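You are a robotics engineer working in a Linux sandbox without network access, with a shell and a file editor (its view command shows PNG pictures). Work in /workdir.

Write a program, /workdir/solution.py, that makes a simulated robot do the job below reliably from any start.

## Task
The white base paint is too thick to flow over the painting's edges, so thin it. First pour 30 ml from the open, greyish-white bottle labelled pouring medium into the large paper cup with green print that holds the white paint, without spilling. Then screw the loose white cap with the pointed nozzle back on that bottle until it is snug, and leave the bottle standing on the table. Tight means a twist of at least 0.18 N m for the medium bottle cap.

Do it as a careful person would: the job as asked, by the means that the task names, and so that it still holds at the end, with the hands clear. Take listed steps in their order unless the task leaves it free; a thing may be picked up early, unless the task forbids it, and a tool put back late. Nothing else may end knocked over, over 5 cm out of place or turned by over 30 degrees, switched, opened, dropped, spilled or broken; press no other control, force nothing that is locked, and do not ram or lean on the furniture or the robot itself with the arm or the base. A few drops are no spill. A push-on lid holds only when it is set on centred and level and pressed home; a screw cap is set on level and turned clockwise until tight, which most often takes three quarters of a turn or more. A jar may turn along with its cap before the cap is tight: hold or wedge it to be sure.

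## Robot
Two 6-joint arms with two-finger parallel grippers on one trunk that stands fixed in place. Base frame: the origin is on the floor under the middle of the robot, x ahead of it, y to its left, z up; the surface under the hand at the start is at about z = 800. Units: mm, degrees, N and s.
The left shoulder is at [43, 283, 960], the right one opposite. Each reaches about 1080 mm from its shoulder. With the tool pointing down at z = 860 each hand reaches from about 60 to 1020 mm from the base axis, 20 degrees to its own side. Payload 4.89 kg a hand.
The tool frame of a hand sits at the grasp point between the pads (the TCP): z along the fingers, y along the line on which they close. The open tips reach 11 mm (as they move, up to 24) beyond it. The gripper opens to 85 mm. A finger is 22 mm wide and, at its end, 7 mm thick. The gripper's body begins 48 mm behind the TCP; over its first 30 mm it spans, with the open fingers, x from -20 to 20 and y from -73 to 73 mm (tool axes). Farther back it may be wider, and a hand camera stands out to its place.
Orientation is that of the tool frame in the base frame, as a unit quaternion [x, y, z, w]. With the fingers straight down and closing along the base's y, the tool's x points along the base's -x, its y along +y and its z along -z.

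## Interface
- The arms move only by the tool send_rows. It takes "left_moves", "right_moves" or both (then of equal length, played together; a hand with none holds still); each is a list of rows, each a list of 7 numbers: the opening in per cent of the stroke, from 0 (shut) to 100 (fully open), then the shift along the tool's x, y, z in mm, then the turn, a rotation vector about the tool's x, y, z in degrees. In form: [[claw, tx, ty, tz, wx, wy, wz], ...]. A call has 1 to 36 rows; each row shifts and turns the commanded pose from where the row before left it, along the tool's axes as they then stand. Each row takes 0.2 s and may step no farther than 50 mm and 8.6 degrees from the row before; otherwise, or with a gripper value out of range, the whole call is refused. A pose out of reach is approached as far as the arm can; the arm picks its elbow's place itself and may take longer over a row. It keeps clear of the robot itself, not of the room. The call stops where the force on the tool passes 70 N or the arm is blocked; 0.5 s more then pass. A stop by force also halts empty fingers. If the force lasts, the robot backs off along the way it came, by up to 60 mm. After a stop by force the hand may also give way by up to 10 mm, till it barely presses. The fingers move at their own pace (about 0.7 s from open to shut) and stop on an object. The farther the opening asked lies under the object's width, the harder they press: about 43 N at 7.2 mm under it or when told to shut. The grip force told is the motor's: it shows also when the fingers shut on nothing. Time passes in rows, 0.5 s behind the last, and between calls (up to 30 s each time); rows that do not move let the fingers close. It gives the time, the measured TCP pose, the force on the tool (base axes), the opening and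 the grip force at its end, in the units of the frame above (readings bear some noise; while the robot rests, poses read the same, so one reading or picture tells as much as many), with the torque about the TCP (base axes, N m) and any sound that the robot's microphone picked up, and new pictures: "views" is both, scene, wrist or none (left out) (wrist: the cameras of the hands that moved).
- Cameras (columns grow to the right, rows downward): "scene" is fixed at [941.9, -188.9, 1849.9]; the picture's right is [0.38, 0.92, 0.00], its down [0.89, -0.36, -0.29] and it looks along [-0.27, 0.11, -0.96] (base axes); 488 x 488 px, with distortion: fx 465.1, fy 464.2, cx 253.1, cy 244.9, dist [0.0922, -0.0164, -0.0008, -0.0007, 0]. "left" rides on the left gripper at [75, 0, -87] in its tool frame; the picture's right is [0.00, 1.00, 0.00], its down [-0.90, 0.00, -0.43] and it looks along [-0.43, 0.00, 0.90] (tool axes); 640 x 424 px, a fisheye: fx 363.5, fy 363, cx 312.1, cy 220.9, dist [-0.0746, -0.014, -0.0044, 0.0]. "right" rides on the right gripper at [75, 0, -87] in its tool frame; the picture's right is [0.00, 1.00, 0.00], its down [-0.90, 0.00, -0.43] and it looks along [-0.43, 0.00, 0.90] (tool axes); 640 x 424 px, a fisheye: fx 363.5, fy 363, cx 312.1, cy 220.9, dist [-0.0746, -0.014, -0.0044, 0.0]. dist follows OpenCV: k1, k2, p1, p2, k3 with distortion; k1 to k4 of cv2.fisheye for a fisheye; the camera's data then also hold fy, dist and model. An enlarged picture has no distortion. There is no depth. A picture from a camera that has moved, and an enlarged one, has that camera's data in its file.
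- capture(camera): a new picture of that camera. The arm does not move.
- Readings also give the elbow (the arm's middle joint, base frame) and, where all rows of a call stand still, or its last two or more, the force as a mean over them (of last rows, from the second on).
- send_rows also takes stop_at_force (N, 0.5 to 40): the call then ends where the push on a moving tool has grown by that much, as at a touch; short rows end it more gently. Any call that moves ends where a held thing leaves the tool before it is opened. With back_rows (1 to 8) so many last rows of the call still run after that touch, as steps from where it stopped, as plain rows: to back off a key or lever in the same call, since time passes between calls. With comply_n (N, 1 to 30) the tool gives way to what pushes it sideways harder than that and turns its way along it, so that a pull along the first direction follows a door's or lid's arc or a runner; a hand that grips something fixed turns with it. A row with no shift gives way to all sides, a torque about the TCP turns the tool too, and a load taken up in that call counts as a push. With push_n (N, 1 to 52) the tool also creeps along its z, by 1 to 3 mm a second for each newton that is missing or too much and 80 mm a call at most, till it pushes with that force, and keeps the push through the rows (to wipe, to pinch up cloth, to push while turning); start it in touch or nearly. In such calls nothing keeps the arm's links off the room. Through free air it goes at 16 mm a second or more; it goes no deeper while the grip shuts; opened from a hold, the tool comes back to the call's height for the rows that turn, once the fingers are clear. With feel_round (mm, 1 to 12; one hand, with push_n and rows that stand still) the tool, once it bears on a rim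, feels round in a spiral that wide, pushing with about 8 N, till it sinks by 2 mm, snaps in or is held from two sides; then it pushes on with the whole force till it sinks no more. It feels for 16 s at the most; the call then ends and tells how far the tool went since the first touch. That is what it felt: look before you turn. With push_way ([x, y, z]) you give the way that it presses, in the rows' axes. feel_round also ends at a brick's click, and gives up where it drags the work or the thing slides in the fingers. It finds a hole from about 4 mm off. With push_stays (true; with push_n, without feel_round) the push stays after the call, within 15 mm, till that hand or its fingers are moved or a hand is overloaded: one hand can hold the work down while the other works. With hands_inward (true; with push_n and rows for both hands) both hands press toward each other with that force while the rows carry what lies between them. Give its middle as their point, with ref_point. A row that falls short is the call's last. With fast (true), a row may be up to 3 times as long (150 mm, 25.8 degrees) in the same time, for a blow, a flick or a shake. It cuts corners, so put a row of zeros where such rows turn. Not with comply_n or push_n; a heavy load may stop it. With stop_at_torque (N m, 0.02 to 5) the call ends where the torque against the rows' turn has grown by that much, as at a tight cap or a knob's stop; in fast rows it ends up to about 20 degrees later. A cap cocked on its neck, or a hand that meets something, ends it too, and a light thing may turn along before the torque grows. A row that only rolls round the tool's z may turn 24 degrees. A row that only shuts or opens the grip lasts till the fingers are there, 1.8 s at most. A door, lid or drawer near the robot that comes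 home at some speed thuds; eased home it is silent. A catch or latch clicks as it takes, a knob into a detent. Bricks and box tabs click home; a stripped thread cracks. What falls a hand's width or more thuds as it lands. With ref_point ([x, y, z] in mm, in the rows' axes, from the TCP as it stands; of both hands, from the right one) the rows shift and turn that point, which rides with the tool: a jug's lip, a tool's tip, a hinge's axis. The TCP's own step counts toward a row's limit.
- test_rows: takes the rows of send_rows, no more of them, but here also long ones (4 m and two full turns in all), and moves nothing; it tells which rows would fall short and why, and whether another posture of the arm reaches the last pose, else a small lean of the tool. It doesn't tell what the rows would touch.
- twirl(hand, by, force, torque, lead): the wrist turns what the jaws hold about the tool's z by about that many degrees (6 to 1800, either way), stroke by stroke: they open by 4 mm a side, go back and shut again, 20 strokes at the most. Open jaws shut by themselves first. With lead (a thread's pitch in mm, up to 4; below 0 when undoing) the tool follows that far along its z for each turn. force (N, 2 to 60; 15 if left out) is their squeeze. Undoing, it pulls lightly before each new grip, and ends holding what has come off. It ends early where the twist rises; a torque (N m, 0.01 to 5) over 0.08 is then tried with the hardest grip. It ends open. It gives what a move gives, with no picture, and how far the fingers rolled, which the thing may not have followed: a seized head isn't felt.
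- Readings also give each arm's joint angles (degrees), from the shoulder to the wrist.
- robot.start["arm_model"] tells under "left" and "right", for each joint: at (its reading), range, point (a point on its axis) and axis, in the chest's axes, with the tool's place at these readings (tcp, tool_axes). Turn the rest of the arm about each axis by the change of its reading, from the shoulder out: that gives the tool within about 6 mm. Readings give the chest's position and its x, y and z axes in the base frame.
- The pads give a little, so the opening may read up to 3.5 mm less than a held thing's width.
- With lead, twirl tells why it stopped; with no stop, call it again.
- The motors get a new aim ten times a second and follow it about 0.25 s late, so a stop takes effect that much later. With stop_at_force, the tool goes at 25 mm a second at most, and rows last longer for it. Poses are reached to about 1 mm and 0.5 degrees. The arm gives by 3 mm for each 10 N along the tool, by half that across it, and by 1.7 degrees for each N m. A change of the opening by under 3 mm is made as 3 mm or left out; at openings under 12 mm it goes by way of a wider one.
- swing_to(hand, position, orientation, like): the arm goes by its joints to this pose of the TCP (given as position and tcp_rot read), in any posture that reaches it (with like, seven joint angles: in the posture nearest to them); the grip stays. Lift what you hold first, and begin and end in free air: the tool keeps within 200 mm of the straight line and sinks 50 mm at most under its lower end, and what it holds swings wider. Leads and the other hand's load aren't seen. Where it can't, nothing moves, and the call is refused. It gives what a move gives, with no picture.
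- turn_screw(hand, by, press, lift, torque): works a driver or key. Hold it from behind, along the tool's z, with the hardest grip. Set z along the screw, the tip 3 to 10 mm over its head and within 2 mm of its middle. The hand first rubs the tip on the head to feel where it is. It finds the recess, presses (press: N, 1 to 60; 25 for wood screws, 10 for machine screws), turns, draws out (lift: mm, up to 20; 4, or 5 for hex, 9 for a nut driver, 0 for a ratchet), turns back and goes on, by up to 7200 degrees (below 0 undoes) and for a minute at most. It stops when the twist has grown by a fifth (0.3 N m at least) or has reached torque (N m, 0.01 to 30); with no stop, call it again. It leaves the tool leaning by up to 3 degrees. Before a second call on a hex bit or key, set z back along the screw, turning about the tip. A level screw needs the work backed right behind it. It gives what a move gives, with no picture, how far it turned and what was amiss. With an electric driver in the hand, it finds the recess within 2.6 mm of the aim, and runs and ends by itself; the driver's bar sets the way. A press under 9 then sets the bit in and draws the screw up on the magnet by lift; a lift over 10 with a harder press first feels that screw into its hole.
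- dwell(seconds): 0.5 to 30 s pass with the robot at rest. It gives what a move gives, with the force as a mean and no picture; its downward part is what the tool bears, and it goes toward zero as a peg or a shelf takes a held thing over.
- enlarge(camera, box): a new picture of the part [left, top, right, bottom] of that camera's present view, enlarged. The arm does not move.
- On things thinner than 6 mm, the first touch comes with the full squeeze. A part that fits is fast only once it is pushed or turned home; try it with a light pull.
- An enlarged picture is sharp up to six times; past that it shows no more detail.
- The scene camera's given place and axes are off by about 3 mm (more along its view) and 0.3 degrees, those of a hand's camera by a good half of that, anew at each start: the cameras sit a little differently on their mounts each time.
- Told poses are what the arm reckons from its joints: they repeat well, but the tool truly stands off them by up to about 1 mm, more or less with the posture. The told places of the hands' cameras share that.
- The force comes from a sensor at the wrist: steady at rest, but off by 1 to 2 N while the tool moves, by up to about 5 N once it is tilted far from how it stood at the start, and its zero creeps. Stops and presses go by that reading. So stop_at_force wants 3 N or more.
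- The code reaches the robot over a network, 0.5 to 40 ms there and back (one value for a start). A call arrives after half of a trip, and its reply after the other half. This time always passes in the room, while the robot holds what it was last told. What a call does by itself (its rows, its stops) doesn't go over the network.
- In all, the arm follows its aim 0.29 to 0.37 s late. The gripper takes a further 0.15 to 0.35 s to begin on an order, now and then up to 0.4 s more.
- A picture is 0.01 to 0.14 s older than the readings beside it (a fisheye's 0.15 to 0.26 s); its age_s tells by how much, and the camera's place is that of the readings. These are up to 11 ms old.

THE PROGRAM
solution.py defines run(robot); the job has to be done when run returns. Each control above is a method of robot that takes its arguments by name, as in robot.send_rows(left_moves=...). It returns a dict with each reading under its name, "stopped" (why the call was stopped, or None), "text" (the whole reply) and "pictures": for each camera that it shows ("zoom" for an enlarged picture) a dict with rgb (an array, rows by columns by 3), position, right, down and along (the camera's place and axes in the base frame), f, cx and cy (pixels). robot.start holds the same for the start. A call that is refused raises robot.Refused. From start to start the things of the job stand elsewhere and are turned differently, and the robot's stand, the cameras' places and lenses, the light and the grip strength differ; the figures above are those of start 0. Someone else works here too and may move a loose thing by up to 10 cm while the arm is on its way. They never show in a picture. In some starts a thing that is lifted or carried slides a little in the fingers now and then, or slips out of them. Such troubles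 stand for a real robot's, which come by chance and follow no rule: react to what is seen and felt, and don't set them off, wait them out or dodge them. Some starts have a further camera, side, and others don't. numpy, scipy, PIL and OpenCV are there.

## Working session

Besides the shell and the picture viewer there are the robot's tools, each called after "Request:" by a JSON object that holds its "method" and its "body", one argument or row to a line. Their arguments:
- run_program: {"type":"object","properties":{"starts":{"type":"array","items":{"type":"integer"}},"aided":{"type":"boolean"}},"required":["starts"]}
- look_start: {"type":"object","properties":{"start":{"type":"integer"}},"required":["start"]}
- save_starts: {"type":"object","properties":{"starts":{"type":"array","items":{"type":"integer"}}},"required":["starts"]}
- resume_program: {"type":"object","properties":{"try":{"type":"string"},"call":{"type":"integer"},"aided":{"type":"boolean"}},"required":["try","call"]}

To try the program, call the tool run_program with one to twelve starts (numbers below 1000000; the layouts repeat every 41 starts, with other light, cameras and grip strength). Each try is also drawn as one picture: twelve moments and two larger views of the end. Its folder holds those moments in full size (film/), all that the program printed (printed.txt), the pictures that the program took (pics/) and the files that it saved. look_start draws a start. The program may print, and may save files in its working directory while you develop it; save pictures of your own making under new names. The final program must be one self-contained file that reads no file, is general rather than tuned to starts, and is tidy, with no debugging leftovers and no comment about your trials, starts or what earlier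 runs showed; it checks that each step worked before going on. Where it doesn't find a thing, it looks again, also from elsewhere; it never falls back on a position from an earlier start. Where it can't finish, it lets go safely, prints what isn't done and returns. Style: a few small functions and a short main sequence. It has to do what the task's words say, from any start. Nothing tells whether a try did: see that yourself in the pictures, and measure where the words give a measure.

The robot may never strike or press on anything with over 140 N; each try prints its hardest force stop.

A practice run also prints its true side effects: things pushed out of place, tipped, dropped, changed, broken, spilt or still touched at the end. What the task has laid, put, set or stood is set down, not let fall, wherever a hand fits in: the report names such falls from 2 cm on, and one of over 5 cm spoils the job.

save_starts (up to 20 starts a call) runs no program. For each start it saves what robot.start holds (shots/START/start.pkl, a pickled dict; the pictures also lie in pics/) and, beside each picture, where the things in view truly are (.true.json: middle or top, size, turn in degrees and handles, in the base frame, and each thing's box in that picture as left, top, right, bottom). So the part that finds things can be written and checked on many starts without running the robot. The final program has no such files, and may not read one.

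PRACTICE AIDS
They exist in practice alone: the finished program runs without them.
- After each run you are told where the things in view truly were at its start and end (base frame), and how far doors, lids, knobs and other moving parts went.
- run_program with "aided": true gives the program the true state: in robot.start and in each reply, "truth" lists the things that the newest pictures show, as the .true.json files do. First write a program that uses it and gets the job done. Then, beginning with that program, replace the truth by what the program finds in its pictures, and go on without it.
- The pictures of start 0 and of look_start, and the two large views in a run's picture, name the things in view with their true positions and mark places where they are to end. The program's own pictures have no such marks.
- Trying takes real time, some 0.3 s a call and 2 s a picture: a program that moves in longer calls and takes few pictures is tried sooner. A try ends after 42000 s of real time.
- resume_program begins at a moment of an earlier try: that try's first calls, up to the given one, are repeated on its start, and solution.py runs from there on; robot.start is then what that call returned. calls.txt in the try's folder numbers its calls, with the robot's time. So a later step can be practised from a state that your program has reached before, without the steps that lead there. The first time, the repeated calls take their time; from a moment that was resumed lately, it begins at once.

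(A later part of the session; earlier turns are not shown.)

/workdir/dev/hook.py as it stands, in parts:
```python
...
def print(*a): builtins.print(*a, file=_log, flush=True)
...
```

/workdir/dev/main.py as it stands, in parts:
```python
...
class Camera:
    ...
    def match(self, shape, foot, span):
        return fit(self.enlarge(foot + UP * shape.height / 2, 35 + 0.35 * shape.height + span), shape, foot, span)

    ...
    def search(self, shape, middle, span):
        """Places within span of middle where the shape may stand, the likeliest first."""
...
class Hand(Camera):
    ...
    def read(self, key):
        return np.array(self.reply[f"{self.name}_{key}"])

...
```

Request:
{"method": "run_program", "body": {
  "starts": [10,12,2],
  "aided": true
}}

```text
start 10: the program ran to its end; ended at 391 s after 268 calls; force stops 0; side effects: none; picture: runs/019_start10/film.png
truly, at the start (base frame, mm): pouring medium bottle middle [1003.0, -33.0, 880.0], turned 23.0 degrees; large white paint cup middle [869.0, -101.0, 842.0], turned -90.0 degrees; pressure knob middle [769.0, -352.0, 968.0], turned to 120.0 degrees (shut 0.0, open 240.0); air hose middle [541.0, -266.0, 804.0]; airbrush middle [560.0, 209.0, 806.0], turned 82.0 degrees; compressor switch middle [783.0, -485.0, 893.0], turned to 14.0 degrees (shut 14.0, open -14.0); turquoise paint bottle cap middle [400.0, -580.0, 944.0], turned -68.0 degrees; crumpled paper towel middle [643.0, -121.0, 808.0]; air compressor middle [821.0, -430.0, 897.0], turned -90.0 degrees
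truly, at the end (base frame, mm): pouring medium bottle middle [439.0, 197.0, 880.0], turned 73.0 degrees; large white paint cup middle [869.0, -101.0, 842.0], turned -90.0 degrees; turquoise paint bottle cap middle [400.0, -580.0, 944.0], turned -68.0 degrees; medium bottle cap middle [439.0, 197.0, 972.0], turned -22.0 degrees; yellow paint bottle cap middle [290.0, -580.0, 944.0], turned -89.0 degrees; air hose middle [541.0, -266.0, 804.0]; small empty cup middle [250.0, -310.0, 827.0], turned -90.0 degrees; pressure knob middle [769.0, -352.0, 968.0], turned to 120.0 degrees (shut 0.0, open 240.0); kitchen scale middle [325.0, -440.0, 809.0], turned -90.0 degrees; turquoise paint bottle middle [400.0, -580.0, 874.0], turned -68.0 degrees; navy paint cup middle [632.0, 563.0, 827.0], turned -90.0 degrees; salmon paint cup middle [597.0, 650.0, 827.0], turned -90.0 degrees; yellow paint bottle middle [290.0, -580.0, 874.0], turned -89.0 degrees; kitchen scale tare button middle [239.0, -495.0, 819.0], slid to -0.0 (shut 0.0, open 2.0)
truly, parts that move: pressure knob turns from 0 (shut) to 240 (open) degrees: 120 at the start, 120 to 120 on the way, 120 at the end; compressor switch turns from 14 (shut) to -14 (open) degrees: 14 at the start, 14 to 14 on the way, 14 at the end; kitchen scale tare button slides from 0 (shut) to 2 (open) mm: -0 at the start, -0 to -0 on the way, -0 at the end; first leg lock turns from 0 (shut) to 70 (open) degrees: -0 at the start, -0 to -0 on the way, -0 at the end; first tripod leg slides from 0 (shut) to 180 (open) mm: -0 at the start, -0 to -0 on the way, -0 at the end; airbrush trigger slides from 0 (shut) to 4 (open) mm: -0 at the start, -0 to -0 on the way, -0 at the end; bleed valve slides from 0 (shut) to 4 (open) mm: -0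 at the start, -0 to -0 on the way, -0 at the end

start 12: the program ran to its end; ended at 310 s after 191 calls; force stops 0; side effects: none; picture: runs/019_start12/film.png
truly, at the start (base frame, mm): pouring medium bottle middle [998.0, -40.0, 880.0], turned 78.0 degrees; large white paint cup middle [873.0, -33.0, 842.0], turned -44.0 degrees; air hose middle [541.0, -266.0, 804.0]; pressure knob middle [769.0, -352.0, 968.0], turned to 120.0 degrees (shut 0.0, open 240.0); airbrush middle [560.0, 209.0, 806.0], turned 82.0 degrees; crumpled paper towel middle [643.0, -121.0, 808.0]; bleed valve middle [769.0, -352.0, 864.0], slid to -0.0 (shut 0.0, open 4.0); turquoise paint bottle cap middle [400.0, -580.0, 944.0], turned -68.0 degrees; medium bottle cap middle [700.0, 70.0, 823.0], turned -90.0 degrees; small empty cup middle [250.0, -310.0, 827.0], turned -90.0 degrees; painting spatula middle [674.0, -25.0, 807.0], turned -9.0 degrees; kitchen scale middle [325.0, -440.0, 809.0], turned -90.0 degrees; wet painting middle [768.0, 321.0, 826.0], turned -96.0 degrees; stir stick middle [746.0, -105.0, 801.0], turned 2.0 degrees; compressor switch middle [783.0, -485.0, 893.0], turned to 14.0 degrees (shut 14.0, open -14.0); yellow paint bottle cap middle [290.0, -580.0, 944.0], turned -89.0 degrees
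truly, at the end (base frame, mm): pouring medium bottle middle [435.0, 196.0, 880.0], turned 150.0 degrees; large white paint cup middle [873.0, -33.0, 842.0], turned -44.0 degrees; turquoise paint bottle cap middle [400.0, -580.0, 944.0], turned -68.0 degrees; medium bottle cap middle [435.0, 196.0, 972.0], turned -18.0 degrees; yellow paint bottle cap middle [290.0, -580.0, 944.0], turned -89.0 degrees; air hose middle [541.0, -266.0, 804.0]; small empty cup middle [250.0, -310.0, 827.0], turned -90.0 degrees; pressure knob middle [769.0, -352.0, 968.0], turned to 120.0 degrees (shut 0.0, open 240.0); kitchen scale middle [325.0, -440.0, 809.0], turned -90.0 degrees; turquoise paint bottle middle [400.0, -580.0, 874.0], turned -68.0 degrees; navy paint cup middle [632.0, 563.0, 827.0], turned -90.0 degrees; salmon paint cup middle [597.0, 650.0, 827.0], turned -90.0 degrees; yellow paint bottle middle [290.0, -580.0, 874.0], turned -89.0 degrees; kitchen scale tare button middle [239.0, -495.0, 819.0], slid to -0.0 (shut 0.0, open 2.0)
truly, parts that move: pressure knob turns from 0 (shut) to 240 (open) degrees: 120 at the start, 120 to 120 on the way, 120 at the end; bleed valve slides from 0 (shut) to 4 (open) mm: -0 at the start, -0 to -0 on the way, -0 at the end; compressor switch turns from 14 (shut) to -14 (open) degrees: 14 at the start, 14 to 14 on the way, 14 at the end; kitchen scale tare button slides from 0 (shut) to 2 (open) mm: -0 at the start, -0 to -0 on the way, -0 at the end; first leg lock turns from 0 (shut) to 70 (open) degrees: -0 at the start, -0 to -0 on the way, -0 at the end; first tripod leg slides from 0 (shut) to 180 (open) mm: -0 at the start, -0 to -0 on the way, -0 at the end; airbrush trigger slides from 0 (shut) to 4 (open) mm: -0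 at the start, -0 to -0 on the way, -0 at the end; camcorder turns from 0 (shut) to -70 (open) degrees: 0.1 at the start, 0.1 to 0.1 on the way, 0.1 at the end

start 2: the program ran to its end; ended at 310 s after 195 calls; force stops 0; side effects: none; picture: runs/019_start2/film.png
truly, at the start (base frame, mm): pouring medium bottle middle [1001.0, -95.0, 880.0], turned -101.0 degrees; large white paint cup middle [888.0, -39.0, 842.0], turned 56.0 degrees; pressure knob middle [769.0, -352.0, 968.0], turned to 120.0 degrees (shut 0.0, open 240.0); turquoise paint bottle cap middle [400.0, -580.0, 944.0], turned -68.0 degrees; air hose middle [541.0, -266.0, 804.0]; airbrush middle [560.0, 209.0, 806.0], turned 82.0 degrees; yellow paint bottle cap middle [290.0, -580.0, 944.0], turned -89.0 degrees; turquoise paint bottle middle [400.0, -580.0, 874.0], turned -68.0 degrees; compressor switch middle [783.0, -485.0, 893.0], turned to 14.0 degrees (shut 14.0, open -14.0)
truly, at the end (base frame, mm): pouring medium bottle middle [438.0, 199.0, 880.0], turned -36.0 degrees; large white paint cup middle [888.0, -39.0, 842.0], turned 56.0 degrees; turquoise paint bottle cap middle [400.0, -580.0, 944.0], turned -68.0 degrees; medium bottle cap middle [438.0, 199.0, 972.0], turned -17.0 degrees; yellow paint bottle cap middle [290.0, -580.0, 944.0], turned -89.0 degrees; air hose middle [541.0, -266.0, 804.0]; small empty cup middle [250.0, -310.0, 827.0], turned -90.0 degrees; pressure knob middle [769.0, -352.0, 968.0], turned to 120.0 degrees (shut 0.0, open 240.0); kitchen scale middle [325.0, -440.0, 809.0], turned -90.0 degrees; turquoise paint bottle middle [400.0, -580.0, 874.0], turned -68.0 degrees; navy paint cup middle [632.0, 563.0, 827.0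], turned -90.0 degrees; salmon paint cup middle [597.0, 650.0, 827.0], turned -90.0 degrees; yellow paint bottle middle [290.0, -580.0, 874.0], turned -89.0 degrees; kitchen scale tare button middle [239.0, -495.0, 819.0], slid to -0.0 (shut 0.0, open 2.0)
truly, parts that move: pressure knob turns from 0 (shut) to 240 (open) degrees: 120 at the start, 120 to 120 on the way, 120 at the end; compressor switch turns from 14 (shut) to -14 (open) degrees: 14 at the start, 14 to 14 on the way, 14 at the end; kitchen scale tare button slides from 0 (shut) to 2 (open) mm: -0 at the start, -0 to -0 on the way, -0 at the end; first leg lock turns from 0 (shut) to 70 (open) degrees: -0 at the start, -0 to -0 on the way, -0 at the end; first tripod leg slides from 0 (shut) to 180 (open) mm: -0 at the start, -0 to -0 on the way, -0 at the end; airbrush trigger slides from 0 (shut) to 4 (open) mm: -0 at the start, -0 to -0 on the way, -0 at the end; camcorder screen turns from 0 (shut) to 90 (open) degrees: -0 at the start, -0 to -0 on the way, -0 at the end; bleed valve slides from 0 (shut) to 4 (open) mm: -0 at the start, -0 to -0 on the way, -0 at the end
```

```bash
cd /workdir; cat > dev/sum.py <<'E'
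import sys,re,glob,numpy as np
full='-v' in sys.argv
for pat in [a for a in sys.argv[1:] if a[0]!='-']:
  for d in sorted(glob.glob(f'/workdir/runs/{pat}*'),key=lambda d:(d.split('_start')[0],int(d.split('start')[-1]))):
    try: L=open(d+'/log.txt').read().split('\n')
    except OSError: print(d,'no log'); continue
    pulses=[l.split()[1] for l in L if re.match(r'#\d+ [\d.]+:-?[\d.]+$',l)]
    k=next((i for i,p in enumerate(pulses) if abs(float(p.split(':')[1]))>1),0)
    H=[re.match(r'#(\d+) hold s (\S+) \[(.*?)\] was \[(.*?)\] err (\[.*?\]|None)',l) for l in L]; H=[m for m in H if m]
    e=np.array([np.array(m[5][1:-1].split(),float) for m in H if m[5]!='None'])
    caps=[re.sub(r"#\d+ |fingers |'|stopped: the twist at the wrist rose to the torque asked for|0000+\d*|9999+\d*",'',l) for l in L if re.match(r"#\d+ (touch|seat|final|\[)",l)]
    print('==',d[14:],'n%d'%len(pulses),' '.join(pulses[max(0,k-1):]),'|',' '.join(caps))
    if H: print('   hold min s %.2f'%min(float(m[2]) for m in H),'max err',abs(e).max(0) if len(e) else '')
    prev=None
    for l in L:
        l=l.replace('pouring medium bottle','B').replace('large white paint cup','C').replace('medium bottle cap','K')
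        if 'INHAND' in l:
            n=int(l.split()[0][1:]); 
            if full or 'SLID' in l: print('  ',l[:100])
        elif re.search(r'MOVED|STOPPED|Trying|Not done|sound|heard|out of reach',l) and 'twist at the wrist rose' not in l: print('  ',l[:230])
E
python3 dev/sum.py 019 -v; grep " hold " runs/019_start10/log.txt | cut -c1-130 | awk 'NR<9 || NR%4==0'
```

```text
== 019_start2 n18 82.5:0.2 85.0:-2.7 86.2:-2.7 87.4:0.9 89.9:9.2 90.1:18.0 89.8:20.9 90.1:23.8 90.2:26.0 90.3:28.2 90.3:30.0 | final 29.5 touch 159.3 carry 26.1 seat 150.5 [rolled: 246.0, strokes: 4, ] 149.2
   hold min s 0.70 max err [ 5.1  1.2 10.4]
   #24 t19 INHAND bottle [ 2.8 -0.4 13.5] tilt 0 open 57.2
   #58 t57 INHAND bottle [-8.7  0.2 -2.1] tilt 0 open 56.8
   #172 t236 INHAND cap [-1.2  0.9  1.3] tilt 0 open 36.8
   #180 t249 INHAND bottle [-9.1  0.4 -1.9] tilt 0 open 56.8
== 019_start10 n22 85.0:-0.6 84.5:-3.3 85.7:1.1 88.2:11.6 85.1:11.9 86.3:11.9 87.5:11.6 88.7:11.6 89.9:11.7 88.1:11.7 89.3:13.0 90.5:17.8 90.8:22.3 90.8:38.3 | final 38.4 touch 155.2 carry 20.0 seat 155.2 [rolled: 250.0, strokes: 4, ] 146.0
   hold min s 0.71 max err [4.7 0.7 2.8]
   #24 t19 INHAND bottle [ 6.8  0.1 10.4] tilt 0 open 58.0
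   #29 t31 INHAND bottle [ 8.3 -0.7 11.6] tilt 1 open 56.8
   #88 send_rows right hand out of reach, approached as far as the arm can: row 5 (row 5: the arm would meet the other arm; short by 27.0 mm and 0.0 degrees)
   Trying again: the right hand was stopped: out of reach
   #115 t92 INHAND bottle [-7.9 -0.6 -6.7] tilt 0 open 56.8
   #120 t103 INHAND bottle [-3.  -0.1 -6.3] tilt 3 open 56.4
   #179 t206 INHAND bottle [-3.5 -0.  -0.9] tilt 76 open 56.8
   #207 t254 INHAND bottle [-4.  -0.2  1.2] tilt 84 open 56.8
   #214 t270 INHAND bottle [-0.7  0.1  1.3] tilt 2 open 56.8
   #216 t272 INHAND bottle [ 3.7 -0.4  2. ] tilt 2 open 56.4
   #245 t304 INHAND cap [0.8 0.2 0.6] tilt 0 open 36.9
   #253 t317 INHAND bottle [-7.9 -0.4 -5.9] tilt 0 open 56.4
   #262 t375 MOVED K [439. 199. 975.] -> [438. 197. 972.] tilt 0 L [438.3, 197.9, 973.3] [438.2, 197.5, 971.0] R [440.1, 198.9, 870.2] [440.2, 198.9, 870.0]
== 019_start12 n17 89.5:0.1 92.0:6.2 92.6:13.2 92.9:23.3 89.0:27.6 88.7:29.5 | final 29.5 touch 157.9 carry 27.1 seat 149.1 [rolled: 251.0, strokes: 4, ] 149.2
   hold min s 0.68 max err [4.1 1.  3.3]
   #24 t19 INHAND bottle [ 5.   0.5 10.9] tilt 0 open 57.2
   #58 t58 INHAND bottle [-9.3 -0.5 -2.3] tilt 0 open 57.2
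   #134 t192 INHAND bottle [-5.4  0.8 -1.3] tilt 1 open 55.9
   #168 t234 INHAND cap [0.9 0.2 0.8] tilt 0 open 36.9
   #176 t246 INHAND bottle [-8.  -0.2 -5.6] tilt 0 open 55.6
   #185 t293 MOVED K [435. 197. 975.] -> [435. 196. 972.] tilt 0 L [435.7, 196.2, 976.2] [434.9, 196.5, 974.3] R [436.1, 197.3, 870.2] [436.2, 197.3, 870.2]
#26 hold s 1.08 [90.   3.5 47. ] was [90.5  3.  47. ] err [ 0.5 -0.3  2.5] tilt 0 0
#28 hold s 1.17 [91.   2.5 46. ] was [90.5  3.  47. ] err [0.7 0.2 2.8] tilt 1 1
#118 hold s 0.71 [69.  1. 23.] was [70.  0. 25.] err [4.7 0.4 2.7] tilt 2 1
#122 hold s 0.85 [73.5 -2.  27. ] was [70.  0. 25.] err [ 1.7 -0.2  1.3] tilt 54 54
#126 hold s 0.94 [72.5 -4.  28.5] was [70.  0. 25.] err [0.2 0.2 1.9] tilt 53 54
#130 hold s 0.86 [73.  -4.  28.5] was [70.  0. 25.] err [ 0.2 -0.1  2. ] tilt 56 56
#134 hold s 0.87 [73.  -4.  28.5] was [70.  0. 25.] err [-0.4 -0.   1.3] tilt 58 59
#138 hold s 0.87 [72.5 -4.  28.5] was [70.  0. 25.] err [0.2 0.4 1.2] tilt 61 61
#154 hold s 0.97 [73.  -3.5 28.5] was [70.  0. 25.] err [0.2 0.  1.2] tilt 71 71
#170 hold s 0.96 [73.  -3.5 28. ] was [75.  -2.5 32.5] err [1.1 0.2 1.6] tilt 81 81
#186 hold s 1.05 [75.   1.5 30.5] was [73.  -3.5 28. ] err [0.3 0.3 1.8] tilt 78 77
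#202 hold s 1.04 [76.5  2.  33.5] was [75.5  1.5 33.5] err [0.3 0.1 1. ] tilt 80 81
#215 hold s 0.89 [80.  5. 29.] was [75.   3.5 27.5] err [ 3.6 -0.1  0. ] tilt 1 2
```

```bash
cd /workdir; ls; ls dev; wc -l dev/main.py; cat dev/main.py | head -420
```

```text
dev
pics
runs
shots
solution.py
start0
v
dr.py
e1.py
e2.py
e3.py
e4.py
e5.py
e6.py
e7.py
e8.py
e9.py
ev.sh
hook.py
io_.py
job.py
kin.py
lib.py
long.py
main.py
main_v1.py
main_v2.py
mk.sh
mont.py
mz.py
res.py
sc.py
short.py
sum.py
summ.py
t1.py
t10.py
t11.py
t12.py
t13.py
t14.py
t15.py
t16.py
t17.py
t18.py
t2.py
t3.py
t4.py
t5.py
t6.py
t7.py
t8.py
t9.py
vis.py
566 dev/main.py
"""Pour 30 ml of pouring medium into the cup of white paint, then screw the cap back on the bottle.

Lengths are in mm, angles in degrees, volumes in ml. A thing's place is the middle of its foot.
"""
from collections import namedtuple

import cv2
import numpy as np
from scipy.spatial.transform import Rotation

DOSE = 30.0
TWIST = 0.3                                 # N m, with a margin over what counts as tight
TABLE = 800.0
UP = np.array([0.0, 0.0, 1.0])
WORK_AREA = np.array([760.0, 0.0, TABLE])   # middle of the part of the table that is searched
BENCH = np.array([440.0, 200.0, TABLE])     # where both hands can work on the bottle

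# A round thing: its convex parts as (radius, height) profiles, the rings that show as edges from above,
# its height, and the least score of a good match.
Shape = namedtuple("Shape", "name solids rings height good")
BOTTLE = Shape("bottle", [[(29.6, 1), (29.6, 128), (26, 141), (16, 149)], [(15.6, 150), (15.6, 160)]],
               [(15.6, 160), (14.3, 160)], 160, 0.45)
BODY = Shape("body", [[(28.6, 0.5), (29.2, 2), (29.2, 128)]], [], 128, 0.4)
MOUTH = Shape("mouth", [[(14.6, -12.5), (14.6, 0)]], [(14.6, 0)], 0, 0.5)
CUP = Shape("cup", [[(30.1, 0), (40.8, 82)]], [(42.4, 83), (40.4, 83)], 84, 0.6)
CAP = Shape("cap", [[(18.5, 0), (18.5, 14), (17.5, 15)], [(4.3, 15), (4.1, 27.5), (2.4, 47)]],
            [(18.2, 14.5)], 47, 0.85)
CUP_FLOOR_RADIUS, CUP_TAPER = 29.5, 0.13
CAP_HOLD = 25.0                             # TCP above the foot of the held cap
CAP_SEAT = 151.0                            # foot of the loose cap on the standing bottle

# How the bottle sits in the fingers: the TCP's height on it, how far short of its axis the TCP is,
# and how steeply the fingers point towards its foot.
Hold = namedtuple("Hold", "height depth pitch")
SIDE_HOLD = Hold(70.0, 0.0, 25.0)


class Failed(Exception):
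    """A step that could not be done."""


# ---------------------------------------------------------------- geometry

def at(place, height):
    return np.array([place[0], place[1], TABLE + height])


def heading(azimuth):
    return np.array([np.cos(np.radians(azimuth)), np.sin(np.radians(azimuth)), 0.0])


def tool(azimuth, pitch, roll=0.0):
    """Tool axes with the fingers along azimuth, pitched down, and the camera underneath."""
    return Rotation.from_euler("ZYZ", [azimuth, 90 + pitch, roll], degrees=True).as_matrix()


def circle(radius, height):
    a = np.linspace(0, 2 * np.pi, 48, endpoint=False)
    return np.c_[radius * np.cos(a), radius * np.sin(a), np.full(len(a), height)]


def grid(spans, step):
    """Shifts that fill the box of these half sizes."""
    return np.stack(np.meshgrid(*[np.arange(-s, s + step / 2, step) for s in spans]), -1).reshape(-1, 3)


def project(pic, points):
    d = (np.asarray(points, float) - pic["position"]) @ np.c_[pic["right"], pic["down"], pic["along"]]
    r = np.hypot(d[..., 0], d[..., 1]) + 1e-9
    k = pic.get("dist", np.zeros(4))
    t = np.arctan2(r, d[..., 2]) if pic.get("model") == "fisheye" else r / np.maximum(d[..., 2], 1.0)
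    t = t * (1 + k[0] * t ** 2 + k[1] * t ** 4)
    return d[..., :2] * (pic["f"] * t / r)[..., None] + [pic["cx"], pic["cy"]]


def pixels_per_mm(pic, point):
    return np.linalg.norm(np.diff(project(pic, [point, point + pic["right"]]), axis=0))


# ---------------------------------------------------------------- vision

def outline(pic, shape, foot, axes):
    """Points along the edges that the shape would show, with the edges' directions in the picture."""
    loops = [foot + circle(*ring) @ axes.T for ring in shape.rings]
    for solid in shape.solids:
        cloud = foot + np.vstack([circle(*ring) for ring in solid]) @ axes.T
        loops.append(cloud[cv2.convexHull(project(pic, cloud).astype(np.float32), returnPoints=False)[:, 0]])
    points, angles = [], []
    for loop in loops:
        loop = np.vstack([loop, loop[:1]])
        sides = np.diff(project(pic, loop), axis=0)
        run = np.r_[0, np.cumsum(np.linalg.norm(sides, axis=1))]
        s = np.arange(0, run[-1], 3 * pixels_per_mm(pic, foot))
        points.append(np.stack([np.interp(s, run, c) for c in loop.T], 1))
        angles.append(np.arctan2(sides[:, 1], sides[:, 0])[np.searchsorted(run, s, "right") - 1])
    return np.vstack(points), np.concatenate(angles)


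def edge_field(pic, blur):
    """Edge direction at each pixel as a doubled angle, weighted so that contrast hardly matters."""
    blur = max(0.9, blur)
    image = cv2.GaussianBlur(np.sqrt(pic["rgb"].astype(np.float32) + 4), (0, 0), blur)
    gy, gx = np.gradient(image, axis=(0, 1))
    xx, yy, xy = (gx * gx).sum(2), (gy * gy).sum(2), (gx * gy).sum(2)
    power = cv2.GaussianBlur(xx + yy, (0, 0), 2 * blur) + 4 * np.median(xx + yy) + 1e-9
    return np.dstack([yy - xx, -2 * xy]) / power[..., None]


def best_shift(pic, field, shape, foot, shifts, axes=np.eye(3)):
    """Score and place of the shift at which the shape's outline lies best on the picture's edges."""
    points, angles = outline(pic, shape, foot, axes)
    shifts = shifts @ axes.T
    uv = project(pic, points + shifts[:, None]).astype(np.float32)
    seen = cv2.remap(field, uv[..., 0], uv[..., 1], cv2.INTER_LINEAR)
    scores = (seen[..., 0] * np.cos(2 * angles) + seen[..., 1] * np.sin(2 * angles)).mean(1)
    return scores.max(), foot + shifts[scores.argmax()]


def fit(pic, shape, foot, span, rise=0):
    """Score and place of the best match of the upright shape within span beside and rise above or below foot."""
    for step in (1.5, 0.5, 0.1):
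        field = edge_field(pic, max(0.4, 0.55 * step) * pixels_per_mm(pic, foot))
        score, foot = best_shift(pic, field, shape, foot, grid([span, span, rise], step))
        span, rise = 2 * step, min(rise, 2 * step)
    return score, foot


def fit_hold(pic, tcp, tool_axes, hold):
    """Score and hold that match the hand camera's picture of the held bottle best."""
    hold = hold._replace(height=hold.height + 18)
    for spans, turn, step in (([10, 2, 26], 18, 2.0), ([2, 2, 3], 2, 0.5)):
        field, found = edge_field(pic, 1 + step / 2), []
        for pitch in hold.pitch + np.arange(-turn, turn + step / 2, step):
            axes = tool_axes @ tool(0, pitch).T
            foot = tcp + axes @ [hold.depth, 0, -hold.height]
            score, foot = best_shift(pic, field, BODY, foot, grid(spans, step), axes)
            depth, _, rise = axes.T @ (foot - tcp)
            found.append((score, Hold(-rise, depth, pitch)))
        score, hold = max(found)
    return score, hold


def paint_line(pic, cup):
    """Heights at which the paint meets the cup's far wall, from one side to the other."""
    away = cup - pic["position"]
    heights = np.arange(30, 76, 0.05)
    angle, height = np.meshgrid(np.arctan2(away[1], away[0]) + np.radians(np.arange(-55, 56)), heights)
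    radius = CUP_FLOOR_RADIUS + CUP_TAPER * height
    uv = project(pic, cup + np.dstack([radius * np.cos(angle), radius * np.sin(angle), height]))
    wall = cv2.remap(pic["rgb"].astype(np.float32).mean(2), uv.astype(np.float32), None, cv2.INTER_LINEAR)
    darkening = -np.gradient(cv2.GaussianBlur(np.log(wall + 5), (0, 0), 1.5, sigmaY=5), axis=0)
    return heights[darkening.argmax(axis=0)]


def paint_volume(pic, cup):
    line = paint_line(pic, cup)
    radius = CUP_FLOOR_RADIUS + CUP_TAPER * np.median(line + line[::-1]) / 2
    return np.pi * (radius ** 3 - CUP_FLOOR_RADIUS ** 3) / (3000 * CUP_TAPER)


# ---------------------------------------------------------------- cameras and hands

class Camera:
    def __init__(self, robot, name):
        self.robot, self.name = robot, name
        self.lens = robot.start["pictures"][name]

    def view(self):
        return self.lens

    def enlarge(self, point, radius):
        view = self.view()
        size = np.array(view["rgb"].shape[1::-1]) - 1
        half = np.clip(radius * pixels_per_mm(view, point), 12, size.min() / 2)
        middle = np.clip(project(view, point), half, size - half)
        box = [int(v) for v in np.r_[middle - half, middle + half]]
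        return self.robot.enlarge(camera=self.name, box=box)["pictures"]["zoom"]

    def match(self, shape, foot, span):
        return fit(self.enlarge(foot + UP * shape.height / 2, 35 + 0.35 * shape.height + span), shape, foot, span)

    def confirm(self, shape, foot, span):
        """The exact place of the shape if it stands within span of foot, else None."""
        score, seen = self.match(shape, foot, span + 3)
        return seen if score > shape.good and np.linalg.norm(seen - foot) < span else None

    def search(self, shape, middle, span):
        """Places within span of middle where the shape may stand, the likeliest first."""
        half = span / np.ceil(span / 140)
        rough = []
        for tile in middle + grid([span - half, span - half, 0], 2 * half):
            pic = self.enlarge(tile + UP * shape.height / 2, 1.2 * half + 60)
            field = edge_field(pic, 1.2 * pixels_per_mm(pic, tile))
            cells = tile + grid([30 * np.ceil(half / 30 - 1)] * 2 + [0], 60)
            rough += [best_shift(pic, field, shape, foot, grid([30, 30, 0], 2.5)) for foot in cells]
        close = []
        for _, foot in sorted(rough, key=lambda f: -f[0]):
            if len(close) < 5 and all(np.linalg.norm(foot - other) > 20 for _, other in close):
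                close.append(self.match(shape, foot, 9))
        return [foot for score, foot in sorted(close, key=lambda f: -f[0]) if score > shape.good]


class Hand(Camera):
    def __init__(self, robot, name, side):
        super().__init__(robot, name)
        self.reply = robot.start
        self.width = 85.0
        self.rest = np.array([430.0, side * 400 + 80, 1180]), tool(0, 90)
        tcp, axes = self.pose()
        self.mount = {k: axes.T @ self.lens[k] for k in ("right", "down", "along")}
        self.mount_place = axes.T @ (self.lens["position"] - tcp)

    def read(self, key):
        return np.array(self.reply[f"{self.name}_{key}"])

    def pose(self):
        return self.read("position"), Rotation.from_quat(self.read("tcp_rot")).as_matrix()

    def shifted(self, shift):
        tcp, axes = self.pose()
        return tcp + shift, axes

    def height(self):
        return self.pose()[0][2] - TABLE

    def view(self):
        tcp, axes = self.pose()
        return {**self.lens, **{k: axes @ v for k, v in self.mount.items()}, "position": tcp + axes @ self.mount_place}

    def viewpoint(self, point, azimuth, pitch, elevation, distance):
        """The pose in which the camera looks down on point from that elevation and distance."""
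        axes, e = tool(azimuth, pitch), np.radians(elevation)
        return point + distance * (np.sin(e) * UP - np.cos(e) * heading(azimuth)) - axes @ self.mount_place, axes

    def rows(self, poses, step, turn):
        (tcp, axes), rows = self.pose(), []
        for goal, goal_axes in poses:
            spin = Rotation.from_matrix(axes.T @ goal_axes).as_rotvec(degrees=True)
            n = int(np.ceil(max(np.linalg.norm(goal - tcp) / step, np.linalg.norm(spin) / turn, 1)))
            for k in range(n):
                now = axes @ Rotation.from_rotvec(spin * k / n, degrees=True).as_matrix()
                rows.append([float(v) for v in (self.width / 0.85, *now.T @ (goal - tcp) / n, *spin / n)])
            tcp, axes = goal, goal_axes
        return rows

    def reaches(self, *poses):
        return "fall short" not in self.robot.test_rows(**{self.name + "_moves": self.rows(poses, 150, 30)})["text"]

    def move(self, *poses, step=30, turn=7, settle=2, **options):
        """Go through the poses; returns why the move was stopped, if it was."""
        rows = self.rows(poses + poses[-1:] * settle, step, turn)
        for i in range(0, len(rows), 36):
            self.reply = self.robot.send_rows(**{self.name + "_moves": rows[i:i + 36]}, **options)
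            if self.reply["stopped"] or "out of reach" in self.reply["text"]:
                return self.reply["stopped"] or "out of reach"
        return None

    def go(self, *poses, **options):
        stopped = self.move(*poses, **options)
        if stopped:
            raise Failed(f"the {self.name} hand was stopped: {stopped}")

    def wait(self, seconds):
        self.reply = self.robot.dwell(seconds=seconds)

    def grip(self, width):
        self.width = width
        self.move(self.pose(), settle=1)

    def holds(self):
        return self.read("opening") > self.width + 3

    def let_go(self, width, back):
        self.grip(width)
        self.go(self.shifted(-back * self.pose()[1][:, 2]), step=20)


# ---------------------------------------------------------------- finding things

def sightings(hand, shape, hint):
    """Places where the thing may be: at the hint, as the fixed cameras see it, as the hand sees it from above."""
    if hint is not None:
        yield hint
    hand.go(hand.rest)
    for name, lens in sorted(hand.robot.start["pictures"].items(), key=lambda item: item[1]["along"][2]):
        if name not in ("left", "right"):
            yield from Camera(hand.robot, name).search(shape, WORK_AREA, 390)
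    for spot in WORK_AREA + [[180, -60, 0], [-20, 60, 0], [-220, 120, 0]]:
        hand.go(hand.viewpoint(spot, 0, 80, 60, 520))
        yield from hand.search(shape, spot, 200)


def find(hand, shape, viewpoint, hint=None):
    """The thing's exact place, with the hand left at the viewpoint from which it was seen."""
    for foot in sightings(hand, shape, hint):
        for _ in range(3):
            if foot is None or not hand.reaches(viewpoint(foot)):
                break
            hand.go(viewpoint(foot))
            seen = hand.confirm(shape, foot, 14)
            if seen is not None:
                return seen
            foot = next(iter(hand.search(shape, foot, 120)), None)
    raise Failed(f"the {shape.name} was not found")


# ---------------------------------------------------------------- the bottle

def arm_azimuth(place):
    """Direction in which the right arm points when its hand is over place."""
    d = place[:2] - [60, -420]
    return np.degrees(np.arctan2(d[1], d[0]) - np.arcsin(138 / np.linalg.norm(d)))


def upright_pose(place, azimuth, hold, lift=0.0):
    """The right hand's pose with the bottle upright, that far above place."""
    return at(place, hold.height + lift) - hold.depth * heading(azimuth), tool(azimuth, max(hold.pitch, 21))


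def find_bottle(right, hint=None):
    return find(right, BOTTLE, lambda foot: right.viewpoint(at(foot, 100), arm_azimuth(foot) - 10, 60, 43, 290), hint)


def take_bottle(right, foot, azimuth, hold):
    grasp, axes = upright_pose(foot, azimuth, hold)
    right.go((at(foot, 190) - 120 * heading(azimuth), axes), (grasp - 80 * axes[:, 2], axes))
    if right.confirm(BOTTLE, foot, 14) is None:
        raise Failed("the bottle was moved")
    right.go((grasp, axes), step=12)
    right.grip(45)
    if not 54 < right.read("opening") < 62:
        right.let_go(85, 80)
        raise Failed("the bottle is not in the fingers")


def see_hold(right, hold):
    """How the bottle sits in the fingers now; the hold as it was unless the bottle has clearly slid."""
    if not right.holds():
        right.let_go(85, 60)
        raise Failed("the bottle slipped out of the fingers")
    score, seen = fit_hold(right.robot.capture(camera=right.name)["pictures"][right.name], *right.pose(), hold)
    return seen if score > BODY.good and np.any(np.abs(np.subtract(seen, hold)) > [5, 7, 4]) else hold


def stand_bottle(right, place, azimuth, hold):
    """Lower the bottle until it meets the table, and let go of it."""
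    right.move(upright_pose(place, azimuth, hold, 140), upright_pose(place, azimuth, hold, 65), step=25)
    for _ in range(3):
        hold = see_hold(right, hold)
        right.move(upright_pose(place, azimuth, hold, 35), step=12)
        touched = right.move(upright_pose(place, azimuth, hold, -15), step=4, stop_at_force=5)
        if touched and right.height() < hold.height + 8:
            break
    right.let_go(85, 80)


def fetch_bottle(right):
    """Take the bottle as low as the hand's camera clears the cup, and stand it on the bench."""
    foot = find_bottle(right)
    for swing, pitch in ((-28, 47), (-18, 47), (-10, 46), (-5, 44), (0, 42), (0, 39), (0, 36)):
        azimuth = arm_azimuth(foot) + swing
        hold = Hold(CUP.height + 10 - tool(0, pitch)[2] @ [86, 0, -85], 3.0, pitch)
        if right.reaches(upright_pose(foot, azimuth, hold._replace(depth=-6))):
            break
    else:
        raise Failed("the bottle is out of reach")
    take_bottle(right, foot, azimuth, hold)
    right.move(right.shifted(150 * UP - 25 * heading(azimuth)), step=12)
    hold = see_hold(right, hold)
    if hold.height > 112:
        stand_bottle(right, foot, azimuth, hold)
        raise Failed("the bottle slid in the fingers")
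    stand_bottle(right, BENCH, arm_azimuth(BENCH), hold)


def hold_from_side(right):
    foot = find_bottle(right, BENCH)
    if np.linalg.norm(foot - BENCH) > 120:
        fetch_bottle(right)
        foot = find_bottle(right, BENCH)
    take_bottle(right, foot, arm_azimuth(foot), SIDE_HOLD)
    return foot


# ---------------------------------------------------------------- pouring

def pouring_pose(cup, hold, tilt):
    """The right hand's pose with the bottle tipped by tilt and its lip over the cup."""
    pitch = np.interp(tilt, [0, 45], [hold.pitch, 35])
    t, p, h = np.radians([tilt, pitch, hold.pitch])
    roll = np.arccos(np.clip((np.cos(t) - np.sin(h) * np.sin(p)) / (np.cos(h) * np.cos(p)), -1, 1))
    axes = tool(-25, pitch, -np.degrees(roll))
    bottle = axes @ tool(0, hold.pitch).T
    ahead = bottle[:, 2] * [1, 1, 0] / np.sin(t)
    lip = at(cup, CUP.height + np.interp(tilt, [0, 40, 60, 90, 110], [210, 110, 60, 25, 20]))
    lip = lip - ahead * np.interp(tilt, [0, 60], [70, 10]) + UP * max(0, 0.7 * (hold.height - 85))
    mouth = lip - 15.6 * (np.cos(t) * ahead - np.sin(t) * UP)
    return mouth - bottle @ [hold.depth, 0, BOTTLE.height - hold.height], axes


class Pouring:
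    """Tips out small portions while the left hand's camera watches the level in the cup."""

    def __init__(self, left, right):
        self.left, self.right = left, right
        self.poured, self.cup, self.hold, self.tilt = 0.0, None, SIDE_HOLD, 1.0

    def volume(self):
        pic = self.left.enlarge(at(self.cup, 70), 62)
        score, seen = fit(pic, CUP, self.cup, 4.5)
        if score < CUP.good or np.linalg.norm(seen - self.cup) > 3:
            raise Failed("the cup was moved")
        return paint_volume(pic, self.cup)

    def check_hold(self):
        """True if the bottle has slid a little; fails if it has slid too far to pour."""
        before, self.hold = self.hold, see_hold(self.right, self.hold)
        if self.hold.height > 105 or not 10 < self.hold.pitch < 42:
            raise Failed("the bottle slid in the fingers")
        return self.hold != before
```

```bash
cd /workdir; sed -n '421,900p' dev/main.py
```

```text
    def tip(self, *tilts, **options):
        self.tilt = tilts[-1]
        return self.right.move(*[pouring_pose(self.cup, self.hold, t) for t in tilts], step=20, turn=8, **options)

    def swing(self, tilt):
        return self.tip(*np.linspace(self.tilt, tilt, 2 + int(abs(tilt - self.tilt) / 6))[1:])

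    def meter(self, base):
        """Nod the bottle a little farther each time. The medium gushes once it runs, so each nod is brief."""
        peak = 65.0
        while self.poured < DOSE - 1 and not SHORT:
            if peak > 115:
                raise Failed("the bottle ran dry")
            stopped = self.tip(*peak - np.array([7, 5, 3, 1.7, 0.8, 0.3, 0, 0, 0, 5, 10]), settle=0)
            self.right.wait(3)
            portion = self.volume() - base - self.poured
            self.poured += portion
            note("%.1f:%.1f" % (peak, self.poured))
            if stopped:
                raise Failed(f"the right hand was stopped: {stopped}")
            wanted = np.clip((DOSE - self.poured) / 3, 1.5, 6)
            peak += 2.5 if abs(self.poured) < 1.2 else np.clip((wanted - portion) / 4 + portion / 10, -1.5, 1.2)
            if self.check_hold():
                peak -= 3

    def pour(self):
        left, right = self.left, self.right
        self.cup = find(left, CUP, lambda foot: left.viewpoint(at(foot, 70), -60, 65, 52, 340), self.cup)
        base = self.volume() - self.poured
        bench = hold_from_side(right)
        self.hold, self.tilt = SIDE_HOLD, 1.0
        beside = self.cup + [-190, -60, 0]
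        right.move(right.shifted(140 * UP), step=12)
        try:
            right.go(upright_pose(beside, 0, self.hold, 140), step=25)
            self.check_hold()
            self.volume()
            if self.tip(1.0) or self.swing(55):
                raise Failed("the bottle could not be brought over the cup")
            self.check_hold()
            self.meter(base)
        finally:
            if self.tilt > 1:
                self.swing(1.0)
            right.move(upright_pose(beside, 0, self.hold, 140), step=25)
            stand_bottle(right, bench, arm_azimuth(bench), see_hold(right, self.hold))
        note("final %.1f" % (self.volume() - base))
        left.go(left.shifted([-100, 100, 60]), left.rest)


# ---------------------------------------------------------------- the cap

def take_cap(left):
    """Two looks a quarter turn apart cancel the camera's offset, so the cap ends up on the tool's axis."""
    left.grip(64)
    first = find(left, CAP, lambda foot: (at(foot, 220), tool(-110, 90)))
    axes = tool(-20, 90)
    left.go((at(first, 220), axes), (at(first, 130), axes))
    second = left.confirm(CAP, first, 10)
    if second is None:
        raise Failed("the cap was moved")
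    foot = (first + second + np.cross(UP, second - first)) / 2
    left.go((at(foot, 65), axes))
    if not left.move((at(foot, CAP_HOLD), axes), step=5, stop_at_force=6):
        left.grip(28)
    if not 34 < left.read("opening") < 40:
        left.let_go(64, 100)
        raise Failed("the cap is not in the fingers")
    return foot


def seat_cap(left, bottle):
    """Lower the held cap over the neck, feeling for it if the cap lands on the rim."""
    axes = tool(arm_azimuth(bottle) - 90, 90)
    left.go((at(bottle, 245) + 15 * heading(arm_azimuth(bottle) - 90), axes), step=25)
    mouth = left.confirm(MOUTH, at(bottle, BOTTLE.height), 12)
    tcp = left.pose()[0]
    score, cap = fit(left.enlarge(tcp - 8 * UP, 40), CAP, tcp - (CAP_HOLD + 3) * UP, 6, 6)
    if mouth is None or score < 0.5:
        raise Failed("the cap or the bottle's mouth is not in sight")
    target, carry = mouth + tcp - cap, tcp[2] - cap[2]
    left.go((target + 6 * UP, axes), step=12)
    left.move((target - 18 * UP, axes), step=2, stop_at_force=6)
    note("touch %.1f carry %.1f" % (left.height() - carry, carry))
    if left.height() - carry > CAP_SEAT + 3:
        left.move(left.pose(), push_n=8, feel_round=6)
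    note("seat %.1f" % (left.height() - carry))
    if left.height() - carry > CAP_SEAT + 5:
        left.go(left.shifted(40 * UP), step=10)
        raise Failed("the cap did not go over the neck")


def tighten_cap(left):
    left.grip(46)
    left.go((at(left.pose()[0], CAP_SEAT + CAP_HOLD), left.pose()[1]))
    left.reply = left.robot.twirl(hand=left.name, by=720, force=20, torque=TWIST, lead=3.5)
    note(left.reply["text"].split("\n")[-3:], left.height() - CAP_HOLD)
    if "rose to the torque" not in str(left.reply["stopped"]):
        raise Failed(f"the cap is not tight: {left.reply['stopped']}")


def cap_bottle(left, right):
    home = take_cap(left)
    try:
        left.move(left.shifted(220 * UP), step=20)
        bottle = hold_from_side(right)
        persist(seat_cap, left, bottle)
        persist(tighten_cap, left)
    except Failed:
        if left.holds():
            left.move((at(home, 245), tool(-20, 90)), (at(home, 50), tool(-20, 90)))
            left.move((at(home, CAP_HOLD - 1), tool(-20, 90)), step=4, stop_at_force=5)
        raise
    finally:
        left.let_go(64, 100)
        if right.holds():
            right.let_go(85, 80)


# ---------------------------------------------------------------- the job

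def persist(step, *args):
    """Give a step three tries; each one looks at things anew."""
    for tries_left in (2, 1, 0):
        try:
            return step(*args)
        except Failed as failure:
            if not tries_left:
                raise
            print("Trying again:", failure)


def run(robot):
    left, right = Hand(robot, "left", 1), Hand(robot, "right", -1)
    pouring = Pouring(left, right)
    try:
        left.go(left.rest)
        persist(fetch_bottle, right)
        persist(pouring.pour)
        persist(cap_bottle, left, right)
        print(f"Poured {pouring.poured:.0f} ml; the cap is tight.")
    except (Failed, robot.Refused) as failure:
        print(f"Not done: {failure}. Poured {pouring.poured:.0f} of {DOSE:.0f} ml; the cap is not known to be tight.")
    for hand in (left, right):
        hand.move(hand.shifted(max(0, 300 - hand.height()) * UP), hand.rest)
```

```bash
cd /workdir; cat dev/hook.py dev/long.py dev/mk.sh dev/sum.py dev/io_.py; ls runs 2>/dev/null | tail -30
```

```text
# ======== practice-only logging
np.set_printoptions(precision=1, suppress=True, linewidth=170)
_T = {}; _N = {'bottle': 'pouring medium bottle', 'mouth': 'pouring medium bottle', 'cup': 'large white paint cup', 'cap': 'medium bottle cap'}
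_last = {}; _A = {}; _rel = {}
class _Spy:
    def __init__(s, r): s._r = r; s.start = r.start; s.Refused = r.Refused; s.n = 0; s.eat(r.start, 'start')
    def eat(s, rep, what):
        for t in rep.get('truth', []):
            o = _A.get(t['name']); c = np.array(t.get('centre', t.get('top', [0,0,0])), float)
            held = (t['name'] == _N['bottle'] and _last.get('right_finger_force', 0) > 10) or (t['name'] == _N['cap'] and _last.get('left_finger_force', 0) > 10)
            if o is not None and not held and np.linalg.norm(c - o) > 3:
                print('#%d t%.0f MOVED' % (s.n, rep.get('t', _last.get('t'))), t['name'], o, '->', c, 'tilt', t.get('tilt'), 'L', _last.get('left_position'), rep.get('left_position'), 'R', _last.get('right_position'), rep.get('right_position'))
            _A[t['name']] = c
            if t['name'] in _N.values(): _T[t['name']] = t
        if 'left_position' in rep:
            _last.update(rep)
            for h, n, w in (('right', 'bottle', 58), ('left', 'cap', 37)):
                t = [t for t in rep.get('truth', []) if t['name'] == _N[n]]
                if t and rep[h + '_finger_force'] > 10:
                    R = Rotation.from_quat(rep[h + '_tcp_rot']).as_matrix()
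                    rel = R.T @ (np.array(t[0]['centre']) - rep[h + '_position'])
                    if h not in _rel or np.linalg.norm(rel - _rel[h]) > 2:
                        print('#%d t%.0f INHAND' % (s.n, rep['t']), n, rel, 'tilt', t[0].get('tilt'), 'open', rep[h + '_opening']); _rel[h] = rel
                elif rep[h + '_finger_force'] <= 10: _rel.pop(h, None)
        if rep.get('stopped') and 'as much as was asked' not in rep['stopped'] and 'it sank' not in rep['stopped']: print('#%d' % s.n, what, 'STOPPED', rep['stopped'][:200])
        for l in rep.get('text', '').split('\n'):
            if 'sound' in l or 'heard' in l or 'out of reach' in l: print('#%d' % s.n, what, l[:200])
    def __getattr__(s, k):
        f = getattr(s._r, k)
        def g(**kw):
            rep = f(**kw); s.n += 1; s.eat(rep, k); return rep
        return g
import builtins
_log = open('log.txt', 'w')
def print(*a): builtins.print(*a, file=_log, flush=True)
def note(*a): print('#%d' % _S.n, *a)
_fit = fit
def fit(pic, shape, foot, span, rise=0):
    score, f = _fit(pic, shape, foot, span, rise); t = _T.get(_N.get(shape.name))
    print('#%d fit %s s %.2f at' % (_S.n, shape.name, score), f, 'moved %.0f' % np.linalg.norm(f - foot), 'err', (f[:2] - t['centre'][:2]) if t else None, 'cam z %.0f' % pic['position'][2])
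    return score, f
_fh = fit_hold
def fit_hold(pic, tcp, R, hold):
    s, h = _fh(pic, tcp, R, hold); t = _T.get(_N['bottle']); B = R @ tool(0, h.pitch).T
    print('#%d hold s %.2f' % (_S.n, s), np.array(h), 'was', np.array(hold), 'err', B.T @ (tcp + B @ [h.depth, 0, 80 - h.height] - t['centre']) if t else None, 'tilt %.0f' % np.degrees(np.arccos(B[2, 2])), t and t.get('tilt'))
    return s, h
_pv = paint_volume
def paint_volume(pic, cup):
    v = _pv(pic, cup); print('#%d vol %.1f cup %.2f %.2f' % (_S.n, v, cup[0], cup[1])); return v
_run = run
def run(robot):
    global _S
    _S = _Spy(robot); _run(_S)
    print('END', {k: (v['centre'], v.get('tilt'), v['foot_top_z']) for k, v in _T.items()})
SHORT = False
#!/bin/bash
cd /workdir; cat "$@" > solution.py
import sys,re,glob,numpy as np
full='-v' in sys.argv
for pat in [a for a in sys.argv[1:] if a[0]!='-']:
  for d in sorted(glob.glob(f'/workdir/runs/{pat}*'),key=lambda d:(d.split('_start')[0],int(d.split('start')[-1]))):
    try: L=open(d+'/log.txt').read().split('\n')
    except OSError: print(d,'no log'); continue
    pulses=[l.split()[1] for l in L if re.match(r'#\d+ [\d.]+:-?[\d.]+$',l)]
    k=next((i for i,p in enumerate(pulses) if abs(float(p.split(':')[1]))>1),0)
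    H=[re.match(r'#(\d+) hold s (\S+) \[(.*?)\] was \[(.*?)\] err (\[.*?\]|None)',l) for l in L]; H=[m for m in H if m]
    e=np.array([np.array(m[5][1:-1].split(),float) for m in H if m[5]!='None'])
    caps=[re.sub(r"#\d+ |fingers |'|stopped: the twist at the wrist rose to the torque asked for|0000+\d*|9999+\d*",'',l) for l in L if re.match(r"#\d+ (touch|seat|final|\[)",l)]
    print('==',d[14:],'n%d'%len(pulses),' '.join(pulses[max(0,k-1):]),'|',' '.join(caps))
    if H: print('   hold min s %.2f'%min(float(m[2]) for m in H),'max err',abs(e).max(0) if len(e) else '')
    prev=None
    for l in L:
        l=l.replace('pouring medium bottle','B').replace('large white paint cup','C').replace('medium bottle cap','K')
        if 'INHAND' in l:
            n=int(l.split()[0][1:]); 
            if full or 'SLID' in l: print('  ',l[:100])
        elif re.search(r'MOVED|STOPPED|Trying|Not done|sound|heard|out of reach',l) and 'twist at the wrist rose' not in l: print('  ',l[:230])
import json,cv2,numpy as np
def load(f):
    f=f.replace('.png','').replace('.json','')
    d=json.load(open(f+'.json')); d={k:(np.array(v) if isinstance(v,list) else v) for k,v in d.items()}
    d['rgb']=cv2.imread(f+'.png')[:,:,::-1].copy(); return d
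def stretch(im,lo=1,hi=99):
    a,b=np.percentile(im,[lo,hi]); return np.clip((im.astype(float)-a)/(b-a)*255,0,255).astype(np.uint8)
006_start0
007_start0
008_start0
009_start1
010_start1
011_start2
011_start3
011_start4
011_start5
011_start6
011_start7
012_start2
013_start3
014_start2
015_start10
015_start11
015_start12
015_start13
015_start14
015_start15
015_start6
015_start7
015_start8
015_start9
016_start10
017_start10
018_start0
019_start10
019_start12
019_start2
```

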